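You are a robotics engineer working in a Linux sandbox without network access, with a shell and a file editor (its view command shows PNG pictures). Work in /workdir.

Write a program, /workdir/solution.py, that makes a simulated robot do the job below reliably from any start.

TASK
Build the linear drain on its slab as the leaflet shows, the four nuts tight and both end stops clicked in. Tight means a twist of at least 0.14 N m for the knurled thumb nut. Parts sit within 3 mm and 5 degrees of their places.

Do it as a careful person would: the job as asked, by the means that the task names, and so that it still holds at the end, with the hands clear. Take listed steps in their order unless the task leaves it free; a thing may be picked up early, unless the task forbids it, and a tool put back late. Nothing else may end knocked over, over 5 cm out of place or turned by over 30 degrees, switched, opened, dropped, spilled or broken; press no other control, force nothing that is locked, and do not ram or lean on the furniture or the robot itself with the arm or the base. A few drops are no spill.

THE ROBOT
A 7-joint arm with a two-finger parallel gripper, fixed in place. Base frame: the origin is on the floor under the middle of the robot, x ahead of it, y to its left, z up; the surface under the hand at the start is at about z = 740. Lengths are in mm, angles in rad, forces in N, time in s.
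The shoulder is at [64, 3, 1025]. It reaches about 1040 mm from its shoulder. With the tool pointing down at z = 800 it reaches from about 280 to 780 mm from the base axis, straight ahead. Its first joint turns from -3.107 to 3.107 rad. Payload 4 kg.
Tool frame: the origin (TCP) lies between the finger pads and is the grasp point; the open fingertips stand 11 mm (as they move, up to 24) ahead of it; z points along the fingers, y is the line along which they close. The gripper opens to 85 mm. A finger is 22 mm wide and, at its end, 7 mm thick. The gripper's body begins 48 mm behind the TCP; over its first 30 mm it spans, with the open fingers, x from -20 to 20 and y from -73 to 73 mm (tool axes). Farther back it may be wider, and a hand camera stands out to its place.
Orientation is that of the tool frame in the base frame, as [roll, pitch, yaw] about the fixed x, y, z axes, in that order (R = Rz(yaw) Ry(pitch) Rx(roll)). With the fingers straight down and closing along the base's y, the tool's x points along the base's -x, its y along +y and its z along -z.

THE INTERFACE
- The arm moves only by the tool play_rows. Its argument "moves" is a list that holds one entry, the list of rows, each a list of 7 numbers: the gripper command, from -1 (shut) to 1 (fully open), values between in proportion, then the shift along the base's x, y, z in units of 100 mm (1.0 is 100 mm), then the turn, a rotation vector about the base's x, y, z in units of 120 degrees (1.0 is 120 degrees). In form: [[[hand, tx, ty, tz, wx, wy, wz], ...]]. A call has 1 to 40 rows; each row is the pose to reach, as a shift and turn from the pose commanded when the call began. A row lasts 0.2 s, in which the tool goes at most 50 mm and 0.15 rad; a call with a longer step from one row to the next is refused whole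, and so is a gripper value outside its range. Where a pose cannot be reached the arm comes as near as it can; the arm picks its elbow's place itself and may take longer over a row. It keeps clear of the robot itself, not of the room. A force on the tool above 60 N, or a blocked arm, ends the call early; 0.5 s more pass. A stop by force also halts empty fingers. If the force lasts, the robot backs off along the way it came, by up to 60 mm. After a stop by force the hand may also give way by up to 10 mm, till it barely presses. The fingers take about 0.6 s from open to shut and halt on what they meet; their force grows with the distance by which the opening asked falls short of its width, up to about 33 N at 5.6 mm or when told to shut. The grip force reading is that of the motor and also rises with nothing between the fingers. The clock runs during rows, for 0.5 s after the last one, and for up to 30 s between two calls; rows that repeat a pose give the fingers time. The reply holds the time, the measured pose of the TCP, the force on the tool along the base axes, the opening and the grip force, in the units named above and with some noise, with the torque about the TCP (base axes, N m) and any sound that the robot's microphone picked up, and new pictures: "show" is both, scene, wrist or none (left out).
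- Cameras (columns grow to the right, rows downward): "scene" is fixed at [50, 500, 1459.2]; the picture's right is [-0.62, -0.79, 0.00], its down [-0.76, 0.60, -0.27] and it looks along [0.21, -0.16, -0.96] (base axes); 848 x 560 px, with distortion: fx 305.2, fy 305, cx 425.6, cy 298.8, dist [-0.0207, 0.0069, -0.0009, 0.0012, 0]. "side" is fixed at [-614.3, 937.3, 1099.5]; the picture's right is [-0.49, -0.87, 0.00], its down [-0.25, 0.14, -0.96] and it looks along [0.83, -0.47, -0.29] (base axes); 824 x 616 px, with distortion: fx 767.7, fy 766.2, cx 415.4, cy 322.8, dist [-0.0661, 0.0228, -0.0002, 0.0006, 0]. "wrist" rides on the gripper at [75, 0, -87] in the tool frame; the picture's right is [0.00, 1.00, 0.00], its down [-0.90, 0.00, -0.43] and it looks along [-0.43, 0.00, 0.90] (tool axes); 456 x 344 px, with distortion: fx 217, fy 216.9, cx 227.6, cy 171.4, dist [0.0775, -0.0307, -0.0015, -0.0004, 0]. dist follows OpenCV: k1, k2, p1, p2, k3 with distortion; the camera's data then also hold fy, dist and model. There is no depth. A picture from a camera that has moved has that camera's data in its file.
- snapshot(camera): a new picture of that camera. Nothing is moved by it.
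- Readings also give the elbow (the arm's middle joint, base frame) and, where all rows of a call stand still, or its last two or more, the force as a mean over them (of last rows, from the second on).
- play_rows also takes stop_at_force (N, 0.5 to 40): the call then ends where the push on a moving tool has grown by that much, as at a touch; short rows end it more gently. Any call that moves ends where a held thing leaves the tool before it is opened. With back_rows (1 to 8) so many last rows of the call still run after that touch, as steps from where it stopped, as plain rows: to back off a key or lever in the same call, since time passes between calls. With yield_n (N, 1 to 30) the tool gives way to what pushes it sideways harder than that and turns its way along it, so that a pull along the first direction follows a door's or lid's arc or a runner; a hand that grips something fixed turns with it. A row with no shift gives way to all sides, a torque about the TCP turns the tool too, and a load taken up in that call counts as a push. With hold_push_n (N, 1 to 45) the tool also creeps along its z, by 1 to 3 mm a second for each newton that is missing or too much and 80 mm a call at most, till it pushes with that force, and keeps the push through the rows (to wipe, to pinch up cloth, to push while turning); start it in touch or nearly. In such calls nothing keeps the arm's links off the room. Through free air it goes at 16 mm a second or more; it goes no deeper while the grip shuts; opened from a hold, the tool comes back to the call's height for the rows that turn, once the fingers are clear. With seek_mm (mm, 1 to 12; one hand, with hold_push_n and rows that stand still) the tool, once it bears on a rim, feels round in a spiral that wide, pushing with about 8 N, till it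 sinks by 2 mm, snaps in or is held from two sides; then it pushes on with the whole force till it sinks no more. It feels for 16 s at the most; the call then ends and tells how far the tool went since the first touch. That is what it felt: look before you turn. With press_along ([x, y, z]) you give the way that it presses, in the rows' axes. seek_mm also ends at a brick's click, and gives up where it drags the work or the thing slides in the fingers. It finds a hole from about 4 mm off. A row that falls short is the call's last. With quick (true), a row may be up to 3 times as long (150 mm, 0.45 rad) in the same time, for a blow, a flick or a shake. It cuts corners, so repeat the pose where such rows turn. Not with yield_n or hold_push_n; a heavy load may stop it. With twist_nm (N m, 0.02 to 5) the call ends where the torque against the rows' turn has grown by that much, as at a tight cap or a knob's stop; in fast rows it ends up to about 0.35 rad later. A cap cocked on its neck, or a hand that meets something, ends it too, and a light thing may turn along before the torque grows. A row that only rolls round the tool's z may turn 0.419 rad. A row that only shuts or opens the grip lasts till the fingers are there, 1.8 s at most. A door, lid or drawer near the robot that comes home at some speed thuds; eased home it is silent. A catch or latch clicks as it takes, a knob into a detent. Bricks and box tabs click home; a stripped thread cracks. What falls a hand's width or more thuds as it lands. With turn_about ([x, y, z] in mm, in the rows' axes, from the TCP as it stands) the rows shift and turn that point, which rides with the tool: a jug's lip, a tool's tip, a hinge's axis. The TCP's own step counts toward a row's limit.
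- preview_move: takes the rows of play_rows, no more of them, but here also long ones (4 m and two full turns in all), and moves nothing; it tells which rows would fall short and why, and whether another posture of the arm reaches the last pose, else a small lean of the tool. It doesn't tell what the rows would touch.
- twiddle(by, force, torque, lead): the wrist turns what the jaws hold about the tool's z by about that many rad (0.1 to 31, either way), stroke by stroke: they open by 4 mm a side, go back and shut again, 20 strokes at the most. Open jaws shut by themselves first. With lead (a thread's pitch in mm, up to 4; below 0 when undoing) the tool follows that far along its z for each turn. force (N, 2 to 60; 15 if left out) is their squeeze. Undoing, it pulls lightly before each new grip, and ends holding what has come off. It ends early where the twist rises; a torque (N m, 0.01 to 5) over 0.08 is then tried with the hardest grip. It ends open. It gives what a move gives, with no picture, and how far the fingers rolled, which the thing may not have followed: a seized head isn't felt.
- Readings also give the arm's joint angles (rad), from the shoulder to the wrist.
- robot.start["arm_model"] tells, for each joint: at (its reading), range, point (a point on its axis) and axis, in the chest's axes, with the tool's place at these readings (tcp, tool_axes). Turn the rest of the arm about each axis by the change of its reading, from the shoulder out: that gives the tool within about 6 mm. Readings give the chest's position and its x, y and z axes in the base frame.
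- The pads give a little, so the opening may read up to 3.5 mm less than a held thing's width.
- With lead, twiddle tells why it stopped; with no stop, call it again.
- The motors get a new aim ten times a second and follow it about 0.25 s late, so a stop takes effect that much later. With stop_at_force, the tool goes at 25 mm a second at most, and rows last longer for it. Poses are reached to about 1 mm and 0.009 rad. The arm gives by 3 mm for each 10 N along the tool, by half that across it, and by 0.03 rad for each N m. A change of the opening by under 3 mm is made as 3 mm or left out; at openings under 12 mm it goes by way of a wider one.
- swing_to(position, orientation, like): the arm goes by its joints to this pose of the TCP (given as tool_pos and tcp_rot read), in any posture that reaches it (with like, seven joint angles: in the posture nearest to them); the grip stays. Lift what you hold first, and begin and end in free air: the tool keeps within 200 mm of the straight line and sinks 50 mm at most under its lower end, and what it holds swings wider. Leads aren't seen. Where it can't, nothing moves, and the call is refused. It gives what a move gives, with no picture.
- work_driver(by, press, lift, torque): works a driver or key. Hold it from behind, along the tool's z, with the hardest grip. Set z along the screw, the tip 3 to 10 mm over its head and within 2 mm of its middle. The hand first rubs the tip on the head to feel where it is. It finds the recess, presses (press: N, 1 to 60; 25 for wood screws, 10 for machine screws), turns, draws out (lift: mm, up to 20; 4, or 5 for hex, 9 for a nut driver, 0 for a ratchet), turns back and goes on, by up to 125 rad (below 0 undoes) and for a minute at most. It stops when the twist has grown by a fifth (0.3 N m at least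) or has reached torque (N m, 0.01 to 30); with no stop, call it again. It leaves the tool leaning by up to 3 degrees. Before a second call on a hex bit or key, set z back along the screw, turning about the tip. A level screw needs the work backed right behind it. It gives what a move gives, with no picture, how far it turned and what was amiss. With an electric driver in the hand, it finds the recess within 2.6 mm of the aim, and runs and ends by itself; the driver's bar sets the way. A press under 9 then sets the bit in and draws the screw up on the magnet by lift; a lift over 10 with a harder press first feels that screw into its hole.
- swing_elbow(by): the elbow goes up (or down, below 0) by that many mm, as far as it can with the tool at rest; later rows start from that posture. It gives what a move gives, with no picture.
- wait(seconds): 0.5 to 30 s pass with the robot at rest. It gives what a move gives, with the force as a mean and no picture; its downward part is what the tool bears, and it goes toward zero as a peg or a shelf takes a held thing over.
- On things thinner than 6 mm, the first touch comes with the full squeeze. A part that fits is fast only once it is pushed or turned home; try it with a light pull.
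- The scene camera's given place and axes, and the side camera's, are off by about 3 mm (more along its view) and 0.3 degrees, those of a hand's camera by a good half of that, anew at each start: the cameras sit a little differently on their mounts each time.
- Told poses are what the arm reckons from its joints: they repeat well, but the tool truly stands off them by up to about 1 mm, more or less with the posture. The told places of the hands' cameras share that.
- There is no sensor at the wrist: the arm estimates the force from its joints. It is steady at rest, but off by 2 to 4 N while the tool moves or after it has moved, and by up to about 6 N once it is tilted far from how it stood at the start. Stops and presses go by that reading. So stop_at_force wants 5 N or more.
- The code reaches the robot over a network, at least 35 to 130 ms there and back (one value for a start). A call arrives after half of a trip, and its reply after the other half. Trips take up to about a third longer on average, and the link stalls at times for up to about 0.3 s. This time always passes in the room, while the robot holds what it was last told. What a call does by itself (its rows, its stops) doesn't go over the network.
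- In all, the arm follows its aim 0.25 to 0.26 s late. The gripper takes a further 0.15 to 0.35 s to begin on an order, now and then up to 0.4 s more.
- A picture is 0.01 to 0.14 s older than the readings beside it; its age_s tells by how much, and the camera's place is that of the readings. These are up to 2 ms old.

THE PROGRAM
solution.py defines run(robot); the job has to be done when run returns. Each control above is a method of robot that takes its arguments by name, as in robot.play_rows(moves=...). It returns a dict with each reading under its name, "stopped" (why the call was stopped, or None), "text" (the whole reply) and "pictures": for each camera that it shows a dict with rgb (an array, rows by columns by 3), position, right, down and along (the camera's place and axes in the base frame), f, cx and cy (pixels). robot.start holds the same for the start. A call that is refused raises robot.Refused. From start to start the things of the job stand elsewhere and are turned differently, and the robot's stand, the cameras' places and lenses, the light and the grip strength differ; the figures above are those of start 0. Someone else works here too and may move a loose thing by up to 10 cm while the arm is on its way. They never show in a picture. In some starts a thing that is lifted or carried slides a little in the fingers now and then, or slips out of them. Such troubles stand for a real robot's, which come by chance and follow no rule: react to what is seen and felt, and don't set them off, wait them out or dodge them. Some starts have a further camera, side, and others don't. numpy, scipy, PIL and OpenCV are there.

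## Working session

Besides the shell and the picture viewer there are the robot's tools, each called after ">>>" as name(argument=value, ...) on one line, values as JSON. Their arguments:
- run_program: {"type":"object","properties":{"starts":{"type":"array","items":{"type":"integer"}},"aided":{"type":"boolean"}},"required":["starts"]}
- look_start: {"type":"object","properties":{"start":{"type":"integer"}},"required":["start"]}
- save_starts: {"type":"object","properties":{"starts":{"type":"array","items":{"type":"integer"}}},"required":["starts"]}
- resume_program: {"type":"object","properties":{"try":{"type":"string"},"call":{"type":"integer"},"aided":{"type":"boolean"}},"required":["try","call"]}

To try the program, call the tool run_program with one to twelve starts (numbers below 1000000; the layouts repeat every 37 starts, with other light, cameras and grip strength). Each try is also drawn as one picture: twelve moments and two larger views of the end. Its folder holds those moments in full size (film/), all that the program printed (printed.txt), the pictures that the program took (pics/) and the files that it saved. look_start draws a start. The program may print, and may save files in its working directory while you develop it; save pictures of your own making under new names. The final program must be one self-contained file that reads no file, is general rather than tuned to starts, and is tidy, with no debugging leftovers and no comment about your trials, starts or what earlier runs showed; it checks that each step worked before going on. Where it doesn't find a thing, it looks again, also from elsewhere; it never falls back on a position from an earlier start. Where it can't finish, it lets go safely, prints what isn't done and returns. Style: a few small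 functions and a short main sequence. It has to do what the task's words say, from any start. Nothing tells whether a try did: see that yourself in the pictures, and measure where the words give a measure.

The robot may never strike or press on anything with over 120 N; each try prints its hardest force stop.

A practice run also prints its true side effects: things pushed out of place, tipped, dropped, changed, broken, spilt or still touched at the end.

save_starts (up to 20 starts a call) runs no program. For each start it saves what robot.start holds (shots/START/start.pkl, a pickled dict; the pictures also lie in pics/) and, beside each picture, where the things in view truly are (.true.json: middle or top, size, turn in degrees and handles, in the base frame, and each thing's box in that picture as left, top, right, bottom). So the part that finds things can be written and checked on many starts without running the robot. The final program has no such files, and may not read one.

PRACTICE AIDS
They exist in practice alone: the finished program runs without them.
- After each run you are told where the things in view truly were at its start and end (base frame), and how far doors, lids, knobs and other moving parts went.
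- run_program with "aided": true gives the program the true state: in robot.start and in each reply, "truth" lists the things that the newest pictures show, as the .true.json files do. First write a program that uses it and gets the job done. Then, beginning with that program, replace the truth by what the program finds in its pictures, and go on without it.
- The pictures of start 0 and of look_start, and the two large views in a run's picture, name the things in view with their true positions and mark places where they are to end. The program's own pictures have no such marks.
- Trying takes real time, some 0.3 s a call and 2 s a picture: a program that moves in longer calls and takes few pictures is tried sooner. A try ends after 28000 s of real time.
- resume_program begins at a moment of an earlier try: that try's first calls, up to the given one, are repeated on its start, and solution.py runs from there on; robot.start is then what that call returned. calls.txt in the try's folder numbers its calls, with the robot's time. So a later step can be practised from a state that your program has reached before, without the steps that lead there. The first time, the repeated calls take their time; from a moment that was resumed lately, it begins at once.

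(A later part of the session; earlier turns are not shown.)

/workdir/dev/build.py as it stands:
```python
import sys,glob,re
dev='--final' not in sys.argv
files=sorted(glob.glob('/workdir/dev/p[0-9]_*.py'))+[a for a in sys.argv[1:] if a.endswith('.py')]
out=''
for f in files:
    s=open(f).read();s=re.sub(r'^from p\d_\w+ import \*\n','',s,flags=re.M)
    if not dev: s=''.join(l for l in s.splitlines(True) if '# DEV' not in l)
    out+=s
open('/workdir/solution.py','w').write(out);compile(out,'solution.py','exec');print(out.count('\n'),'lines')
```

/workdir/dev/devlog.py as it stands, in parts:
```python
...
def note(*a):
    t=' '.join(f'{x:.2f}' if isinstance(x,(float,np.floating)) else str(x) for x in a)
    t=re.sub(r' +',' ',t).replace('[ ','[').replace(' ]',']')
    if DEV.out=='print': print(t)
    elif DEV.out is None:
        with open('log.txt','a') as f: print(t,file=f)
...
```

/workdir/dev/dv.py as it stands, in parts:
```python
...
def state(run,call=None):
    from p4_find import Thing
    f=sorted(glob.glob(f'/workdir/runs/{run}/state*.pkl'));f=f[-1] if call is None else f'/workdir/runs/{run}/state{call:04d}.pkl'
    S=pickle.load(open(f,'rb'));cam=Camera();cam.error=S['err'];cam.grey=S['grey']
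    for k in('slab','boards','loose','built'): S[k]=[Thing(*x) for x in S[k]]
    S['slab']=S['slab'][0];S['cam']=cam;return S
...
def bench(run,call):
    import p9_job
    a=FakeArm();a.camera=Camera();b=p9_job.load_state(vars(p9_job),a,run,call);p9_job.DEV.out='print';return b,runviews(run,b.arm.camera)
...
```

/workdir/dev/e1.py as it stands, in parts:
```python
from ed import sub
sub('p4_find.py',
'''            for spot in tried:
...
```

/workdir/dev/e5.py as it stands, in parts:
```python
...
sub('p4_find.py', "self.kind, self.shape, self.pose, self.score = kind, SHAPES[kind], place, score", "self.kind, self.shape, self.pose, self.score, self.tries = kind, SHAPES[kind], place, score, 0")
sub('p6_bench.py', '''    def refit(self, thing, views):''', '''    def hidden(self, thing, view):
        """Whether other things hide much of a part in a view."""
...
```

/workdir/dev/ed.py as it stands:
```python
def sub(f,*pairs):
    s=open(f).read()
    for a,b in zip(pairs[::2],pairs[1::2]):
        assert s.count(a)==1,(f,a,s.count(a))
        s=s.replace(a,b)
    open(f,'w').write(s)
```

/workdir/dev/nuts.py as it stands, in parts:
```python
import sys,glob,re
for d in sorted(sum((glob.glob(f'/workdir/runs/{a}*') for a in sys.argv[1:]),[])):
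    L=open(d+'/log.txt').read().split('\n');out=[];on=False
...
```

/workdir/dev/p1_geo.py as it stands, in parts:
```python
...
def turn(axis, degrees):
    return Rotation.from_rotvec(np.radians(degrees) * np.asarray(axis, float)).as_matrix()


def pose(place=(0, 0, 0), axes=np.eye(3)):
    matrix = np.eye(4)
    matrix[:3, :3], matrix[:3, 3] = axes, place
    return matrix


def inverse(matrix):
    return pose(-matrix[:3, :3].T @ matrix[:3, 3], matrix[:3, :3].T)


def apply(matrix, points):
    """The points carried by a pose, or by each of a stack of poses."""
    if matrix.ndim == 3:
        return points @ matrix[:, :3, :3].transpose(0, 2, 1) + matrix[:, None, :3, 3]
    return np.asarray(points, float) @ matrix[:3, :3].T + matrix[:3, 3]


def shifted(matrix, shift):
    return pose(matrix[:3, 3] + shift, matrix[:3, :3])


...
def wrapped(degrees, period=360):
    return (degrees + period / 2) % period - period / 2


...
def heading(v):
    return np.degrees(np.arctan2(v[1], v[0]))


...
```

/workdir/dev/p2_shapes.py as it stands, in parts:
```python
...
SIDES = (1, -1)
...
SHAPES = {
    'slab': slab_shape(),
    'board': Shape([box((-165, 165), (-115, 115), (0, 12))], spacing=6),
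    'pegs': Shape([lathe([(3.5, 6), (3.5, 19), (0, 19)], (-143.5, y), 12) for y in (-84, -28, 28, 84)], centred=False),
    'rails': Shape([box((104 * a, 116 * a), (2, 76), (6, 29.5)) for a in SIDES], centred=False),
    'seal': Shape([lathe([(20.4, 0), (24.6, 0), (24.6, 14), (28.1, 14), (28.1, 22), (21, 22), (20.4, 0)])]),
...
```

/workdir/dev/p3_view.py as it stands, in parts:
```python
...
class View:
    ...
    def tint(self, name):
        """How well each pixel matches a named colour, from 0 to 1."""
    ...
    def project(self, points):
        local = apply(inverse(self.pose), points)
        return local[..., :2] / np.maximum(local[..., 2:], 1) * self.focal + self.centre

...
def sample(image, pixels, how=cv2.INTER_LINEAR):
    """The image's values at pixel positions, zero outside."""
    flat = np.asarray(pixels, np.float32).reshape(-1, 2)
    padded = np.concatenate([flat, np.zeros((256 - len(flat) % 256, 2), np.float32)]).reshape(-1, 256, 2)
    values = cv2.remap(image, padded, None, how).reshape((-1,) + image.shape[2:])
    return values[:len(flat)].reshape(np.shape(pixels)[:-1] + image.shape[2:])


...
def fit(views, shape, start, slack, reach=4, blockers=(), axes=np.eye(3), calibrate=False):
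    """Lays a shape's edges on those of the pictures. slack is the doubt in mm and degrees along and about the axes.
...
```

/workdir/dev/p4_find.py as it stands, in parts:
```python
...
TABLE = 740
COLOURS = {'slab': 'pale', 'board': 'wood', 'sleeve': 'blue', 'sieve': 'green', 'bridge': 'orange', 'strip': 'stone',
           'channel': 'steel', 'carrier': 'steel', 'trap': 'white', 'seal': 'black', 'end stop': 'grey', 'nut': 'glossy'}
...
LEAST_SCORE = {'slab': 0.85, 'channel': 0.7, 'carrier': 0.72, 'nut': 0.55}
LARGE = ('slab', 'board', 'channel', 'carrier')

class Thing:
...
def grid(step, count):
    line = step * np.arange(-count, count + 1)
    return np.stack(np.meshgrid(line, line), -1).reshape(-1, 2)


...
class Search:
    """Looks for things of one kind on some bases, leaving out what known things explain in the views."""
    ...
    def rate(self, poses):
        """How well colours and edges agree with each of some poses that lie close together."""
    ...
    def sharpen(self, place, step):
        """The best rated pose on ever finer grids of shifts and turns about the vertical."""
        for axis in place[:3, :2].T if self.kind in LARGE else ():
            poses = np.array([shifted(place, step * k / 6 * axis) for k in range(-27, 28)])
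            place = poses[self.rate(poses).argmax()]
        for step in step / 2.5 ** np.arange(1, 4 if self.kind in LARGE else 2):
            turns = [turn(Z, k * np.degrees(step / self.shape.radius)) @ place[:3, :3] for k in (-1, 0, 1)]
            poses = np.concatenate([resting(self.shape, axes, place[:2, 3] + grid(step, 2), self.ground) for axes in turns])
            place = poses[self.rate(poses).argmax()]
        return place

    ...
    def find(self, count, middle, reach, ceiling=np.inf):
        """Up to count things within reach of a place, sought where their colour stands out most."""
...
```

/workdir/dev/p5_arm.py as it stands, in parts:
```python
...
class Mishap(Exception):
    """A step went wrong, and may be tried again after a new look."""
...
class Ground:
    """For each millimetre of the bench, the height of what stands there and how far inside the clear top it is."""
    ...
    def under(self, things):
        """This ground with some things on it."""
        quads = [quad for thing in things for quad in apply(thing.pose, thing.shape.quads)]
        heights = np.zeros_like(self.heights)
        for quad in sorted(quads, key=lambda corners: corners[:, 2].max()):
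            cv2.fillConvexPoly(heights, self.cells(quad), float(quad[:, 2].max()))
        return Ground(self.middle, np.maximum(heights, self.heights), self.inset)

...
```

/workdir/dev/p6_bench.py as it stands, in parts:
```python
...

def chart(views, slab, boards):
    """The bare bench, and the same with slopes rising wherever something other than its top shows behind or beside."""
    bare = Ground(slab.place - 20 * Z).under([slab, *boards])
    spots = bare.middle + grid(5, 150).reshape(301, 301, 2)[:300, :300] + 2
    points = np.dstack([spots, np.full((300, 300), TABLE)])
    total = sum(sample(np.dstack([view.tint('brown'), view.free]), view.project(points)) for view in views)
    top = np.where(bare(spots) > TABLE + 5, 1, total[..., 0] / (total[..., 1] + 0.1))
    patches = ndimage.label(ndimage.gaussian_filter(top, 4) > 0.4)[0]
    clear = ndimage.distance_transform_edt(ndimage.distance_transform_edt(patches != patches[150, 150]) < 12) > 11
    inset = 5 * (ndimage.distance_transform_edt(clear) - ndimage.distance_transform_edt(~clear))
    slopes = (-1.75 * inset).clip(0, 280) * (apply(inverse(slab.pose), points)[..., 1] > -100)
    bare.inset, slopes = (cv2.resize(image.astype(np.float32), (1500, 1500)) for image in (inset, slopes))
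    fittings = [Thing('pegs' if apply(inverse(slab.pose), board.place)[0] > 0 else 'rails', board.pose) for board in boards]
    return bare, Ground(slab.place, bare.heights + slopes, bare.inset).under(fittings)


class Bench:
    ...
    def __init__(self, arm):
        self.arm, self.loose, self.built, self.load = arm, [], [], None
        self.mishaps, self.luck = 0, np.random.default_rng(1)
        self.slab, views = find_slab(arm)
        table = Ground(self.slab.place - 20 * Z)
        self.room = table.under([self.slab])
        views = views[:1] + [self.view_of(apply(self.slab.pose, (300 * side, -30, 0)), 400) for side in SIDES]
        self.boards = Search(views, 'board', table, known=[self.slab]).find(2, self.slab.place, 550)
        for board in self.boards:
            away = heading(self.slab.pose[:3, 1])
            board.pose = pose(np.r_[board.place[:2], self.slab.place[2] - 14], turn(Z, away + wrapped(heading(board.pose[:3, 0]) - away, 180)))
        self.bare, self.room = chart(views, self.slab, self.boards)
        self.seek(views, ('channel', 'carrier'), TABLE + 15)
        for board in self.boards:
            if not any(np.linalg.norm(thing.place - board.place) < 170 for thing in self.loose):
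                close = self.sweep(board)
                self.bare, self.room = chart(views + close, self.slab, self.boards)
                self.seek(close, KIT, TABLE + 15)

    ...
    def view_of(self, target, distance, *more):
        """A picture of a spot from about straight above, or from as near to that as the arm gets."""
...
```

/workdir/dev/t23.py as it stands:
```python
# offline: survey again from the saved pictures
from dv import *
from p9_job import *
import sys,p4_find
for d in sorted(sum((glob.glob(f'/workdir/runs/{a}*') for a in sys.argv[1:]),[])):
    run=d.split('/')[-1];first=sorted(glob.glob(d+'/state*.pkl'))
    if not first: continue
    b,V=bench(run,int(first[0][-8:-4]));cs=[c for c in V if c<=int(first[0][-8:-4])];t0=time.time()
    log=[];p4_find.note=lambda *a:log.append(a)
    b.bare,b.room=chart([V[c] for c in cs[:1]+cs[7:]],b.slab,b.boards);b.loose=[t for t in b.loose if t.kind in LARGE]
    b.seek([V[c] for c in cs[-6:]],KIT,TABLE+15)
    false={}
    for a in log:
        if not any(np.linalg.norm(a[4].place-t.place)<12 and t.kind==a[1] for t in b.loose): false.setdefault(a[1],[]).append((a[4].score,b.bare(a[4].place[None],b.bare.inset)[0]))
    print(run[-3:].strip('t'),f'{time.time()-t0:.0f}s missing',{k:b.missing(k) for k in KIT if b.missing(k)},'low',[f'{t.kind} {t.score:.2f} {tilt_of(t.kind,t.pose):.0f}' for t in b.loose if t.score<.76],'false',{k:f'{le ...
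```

View /workdir/dev/m1.png

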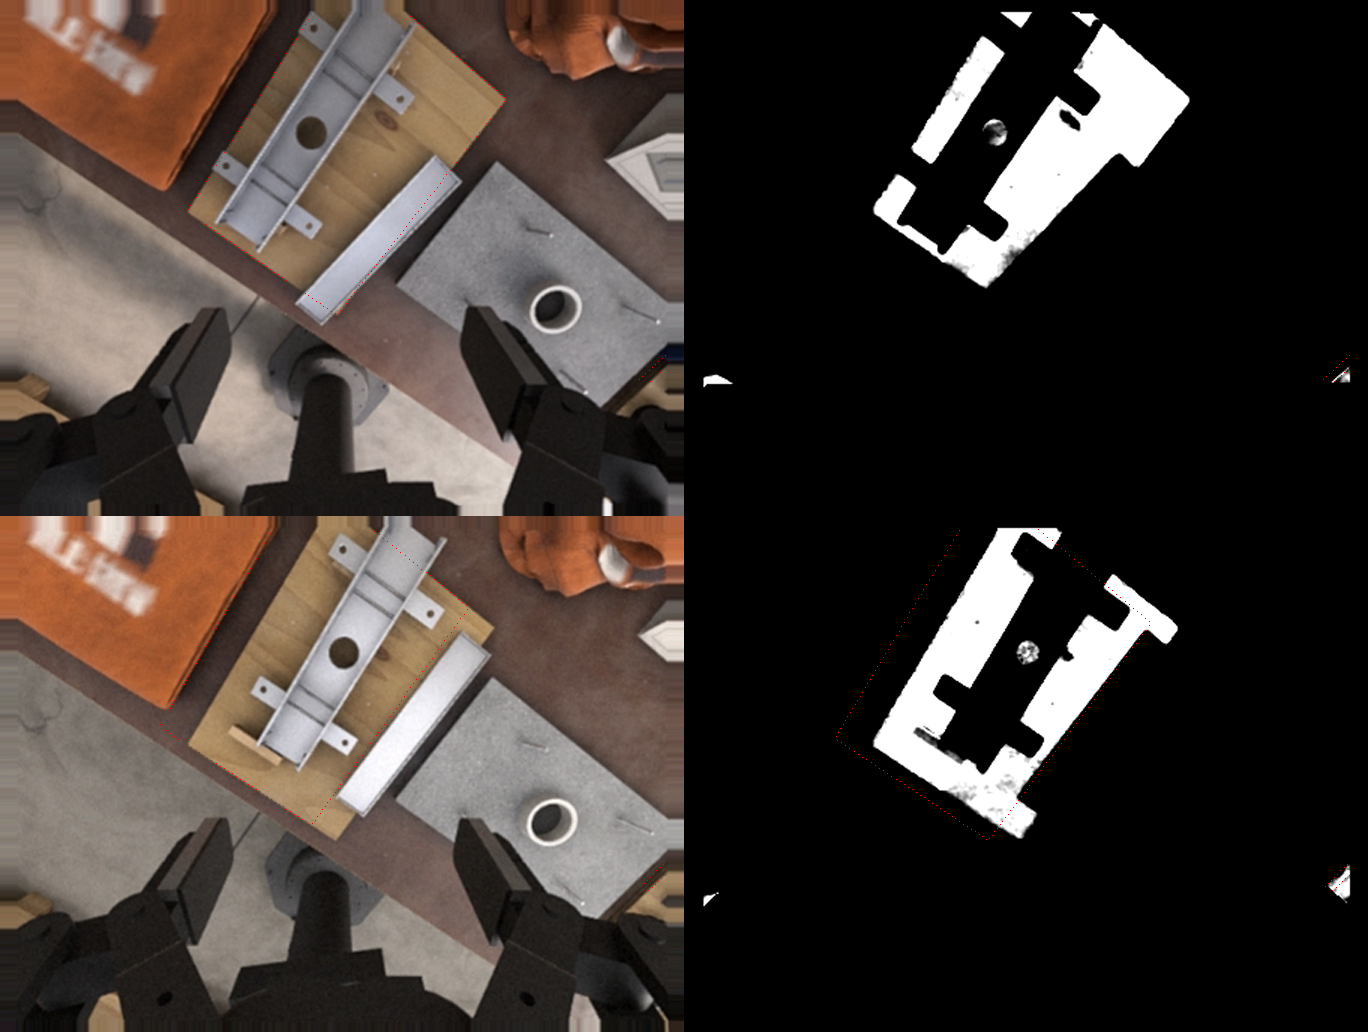

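```bash
cd /workdir/dev; cat > e3.py <<'E'
from ed import sub
sub('p4_find.py',
'''        for axis in place[:3, :2].T if self.kind in LARGE else ():
            poses = np.array([shifted(place, step * k / 6 * axis) for k in range(-27, 28)])
            place = poses[self.rate(poses).argmax()]
''','',
"'slab': 'pale', 'board': 'wood', ","'slab': 'pale', ",
"LARGE = ('slab', 'board', 'channel', 'carrier')","LARGE = ('slab', 'channel', 'carrier')")
sub('p6_bench.py',
'''def chart(views, slab, boards):''','''def from_above(views, tint, points):
    """How well the pictures match a colour at some points."""
    total = sum(sample(np.dstack([view.tint(tint), view.free]), view.project(points)) for view in views)
    return total[..., 0] / (total[..., 1] + 0.1)


def find_boards(views, slab):
    """The two boards beside the slab, each laid where it covers the most wood and leaves the least around it."""
    shape, boards = SHAPES['board'], []
    points = apply(slab.pose, np.c_[grid(4, 170), np.full(341 ** 2, -8)]).reshape(341, 341, 3)
    wood, within = from_above(views, 'wood', points), np.linalg.norm(points - slab.place, axis=2) < 480
    yaws = np.arange(0, 180, 1.5)
    outside = [(np.abs(grid(4, 60) @ turn(Z, yaw)[:2, :2]) - shape.half[:2]).max(1).reshape(121, 121) for yaw in yaws]
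    covers = np.array([cv2.filter2D(wood, -1, 2.0 * (edge < 0) - (edge < 24)) * within for edge in outside])
    for _ in range(2):
        yaw, *cell = np.unravel_index(covers.argmax(), covers.shape)
        if covers.max() < 0.2 * np.sum(outside[0] < 0):
            raise Mishap('the boards with the parts are not to be seen')
        rough = pose(points[tuple(cell)] - 6 * Z, slab.pose[:3, :3] @ turn(Z, yaws[yaw]))
        boards.append(Thing('board', fit(views, shape, rough, (3, 3, 0, 0, 0, 1.5), 3, [slab])[0]))
        note('board', Thing('board', rough), boards[-1], covers.max() / np.sum(outside[0] < 0))  # DEV
        covers *= np.linalg.norm(points - boards[-1].place, axis=2) > 300
    return boards


def chart(views, slab, boards):''',
'''    total = sum(sample(np.dstack([view.tint('brown'), view.free]), view.project(points)) for view in views)
    top = np.where(bare(spots) > TABLE + 5, 1, total[..., 0] / (total[..., 1] + 0.1))
''','''    top = np.where(bare(spots) > TABLE + 5, 1, from_above(views, 'brown', points))
''',
'''        table = Ground(self.slab.place - 20 * Z)
        self.room = table.under([self.slab])
''','''        self.room = Ground(self.slab.place - 20 * Z).under([self.slab])
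''',
'''        self.boards = Search(views, 'board', table, known=[self.slab]).find(2, self.slab.place, 550)
        for board in self.boards:
            away = heading(self.slab.pose[:3, 1])
            board.pose = pose(np.r_[board.place[:2], self.slab.place[2] - 14], turn(Z, away + wrapped(heading(board.pose[:3, 0]) - away, 180)))
''','''        self.boards = find_boards(views, self.slab)
''')
E
python3 e3.py
cat > t37.py <<'E'
# refind boards offline
from dv import *
from p9_job import *
import p4_find,p6_bench
log=[];p6_bench.note=lambda *a:log.append(a)
for d in sorted(sum((glob.glob(f'/workdir/runs/{a}*') for a in sys.argv[1:]),[])):
    run=d.split('/')[-1];first=sorted(glob.glob(d+'/state*.pkl'))
    if not first: continue
    b,V=bench(run,int(first[0][-8:-4]));cs=sorted(V);I=inverse(b.slab.pose)
    vs=[V[c] for c in (cs[0],cs[7],cs[8])];t0=time.time();log.clear()
    B=find_boards(vs,b.slab)
    f=lambda L:[(tuple(apply(I,b.place)[:2].round().astype(int).tolist()),round(heading((I@b.pose)[:3,0])%180)) for b in sorted(L,key=lambda b:apply(I,b.place)[0])]
    o,n=f(b.boards),f(B)
    same=len(o)==len(n) and all(np.abs(np.subtract(x[0],y[0])).max()<3 for x,y in zip(o,n))
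    print(run[-2:],'same' if same else (o,n),[round(float(a[3]),2) for a in log],[round(float(np.linalg.norm(a[1].place-a[2].place))) for a in log],f'{time.time()-t0:.1f}s',end=' | ',flush=True)
E
(python3 t37.py 019 018 > o1.txt 2>&1 & python3 t37.py 021 020 > o2.txt 2>&1; wait); cat o1.txt; echo; cat o2.txt
```

```text
50 same [0.55, 0.38] [2, 3] 1.0s | 51 same [0.61, 0.39] [4, 3] 0.9s | 52 same [0.5, 0.4] [5, 2] 0.8s | 53 same [0.58, 0.4] [1, 2] 0.9s | 54 same [0.49, 0.39] [4, 2] 0.8s | 55 same [0.57, 0.39] [1, 3] 0.9s | 56 same [0.53, 0.4] [5, 3] 0.9s | 57 same [0.57, 0.41] [3, 1] 0.9s | 58 same [0.5, 0.39] [4, 5] 0.9s | 59 same [0.5, 0.37] [0, 3] 0.8s | 60 same [0.61, 0.46] [2, 2] 0.9s | 61 same [0.58, 0.42] [2, 1] 0.8s | 62 same [0.58, 0.38] [4, 2] 0.9s | 63 same [0.6, 0.44] [5, 3] 0.9s | 64 same [0.55, 0.42] [3, 1] 1.0s | 65 same [0.62, 0.42] [0, 1] 0.9s | 66 ([((-355, -26), 91), ((319, -9), 90)], [((-316, -25), 91), ((319, -9), 90)]) [0.56, 0.47] [4, 5] 0.8s | 67 same [0.6, 0.44] [4, 1] 0.8s | 68 same [0.55, 0.41] [2, 3] 0.9s | 69 same [0.59, 0.41] [1, 0] 0.8s | 70 same [0.58, 0.41] [1, 4] 0.9s | 71 same [0.58, 0.39] [4, 2] 0.9s | 72 same [0.56, 0.43] [4, 1] 0.8s | 73 same [0.53, 0.4] [4, 5] 0.8s | 
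75 same [0.54, 0.41] [4, 2] 1.0s | 76 same [0.57, 0.39] [1, 4] 0.8s | 77 same [0.57, 0.43] [1, 3] 0.8s | 78 same [0.52, 0.38] [2, 2] 0.9s | 79 same [0.63, 0.41] [2, 3] 0.8s | 80 same [0.54, 0.47] [4, 3] 0.9s | 81 same [0.59, 0.4] [1, 4] 0.9s | 82 same [0.55, 0.41] [1, 3] 0.9s | 83 same [0.6, 0.4] [1, 2] 0.8s | 84 same [0.61, 0.45] [1, 1] 0.8s | 85 same [0.6, 0.43] [2, 2] 0.8s | 86 same [0.61, 0.42] [1, 2] 0.8s | 87 same [0.57, 0.4] [2, 3] 0.9s | 88 same [0.55, 0.39] [0, 2] 0.8s | 89 same [0.6, 0.41] [4, 2] 0.9s | 90 same [0.58, 0.39] [2, 2] 0.8s | 91 same [0.52, 0.4] [4, 1] 0.9s | 92 same [0.43, 0.36] [5, 4] 0.8s | 93 same [0.53, 0.39] [2, 3] 0.8s | 94 ([((-321, -10), 90), ((309, 61), 94)], [((-321, -10), 90), ((314, -18), 94)]) [0.52, 0.42] [3, 2] 0.9s | 95 same [0.56, 0.4] [3, 5] 0.9s | 96 same [0.57, 0.41] [1, 1] 0.9s | 97 same [0.53, 0.46] [4, 2] 0.9s | 98 same [0.53, 0.39] [3, 2] 0.8s | 
```

```bash
cd /workdir/dev; cat > e4.py <<'E'
from ed import sub
sub('p6_bench.py',
'''    for _ in range(2):
        yaw, *cell = np.unravel_index(covers.argmax(), covers.shape)
        if covers.max() < 0.2 * np.sum(outside[0] < 0):
            raise Mishap('the boards with the parts are not to be seen')
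''','''    while len(boards) < 2 and covers.max() > 0.18 * np.sum(outside[0] < 0):
        yaw, *cell = np.unravel_index(covers.argmax(), covers.shape)
''',
'''        views = views[:1] + [self.view_of(apply(self.slab.pose, (300 * side, -30, 0)), 400) for side in SIDES]
        self.boards = find_boards(views, self.slab)
''','''        views, self.boards = views[:1], []
        for back, distance in ((-30, 400), (30, 340)):
            if len(self.boards) < 2:
                views += [self.view_of(apply(self.slab.pose, (300 * side, back, 0)), distance) for side in SIDES]
                self.boards = find_boards(views, self.slab)
''')
E
python3 e4.py; python3 build.py; python3 t37.py 021_start94; python3 t23.py 021_start95 021_start87
```

```text
1507 lines
94 ([((-321, -10), 90), ((309, 61), 94)], [((-321, -10), 90), ((314, -18), 94)]) [0.52, 0.42] [3, 2] 0.8s | 87 28s missing {} low [] false {}
95 30s missing {} low [] false {'seal': '2x0.74@30', 'end stop': '1x0.50@63'}
```

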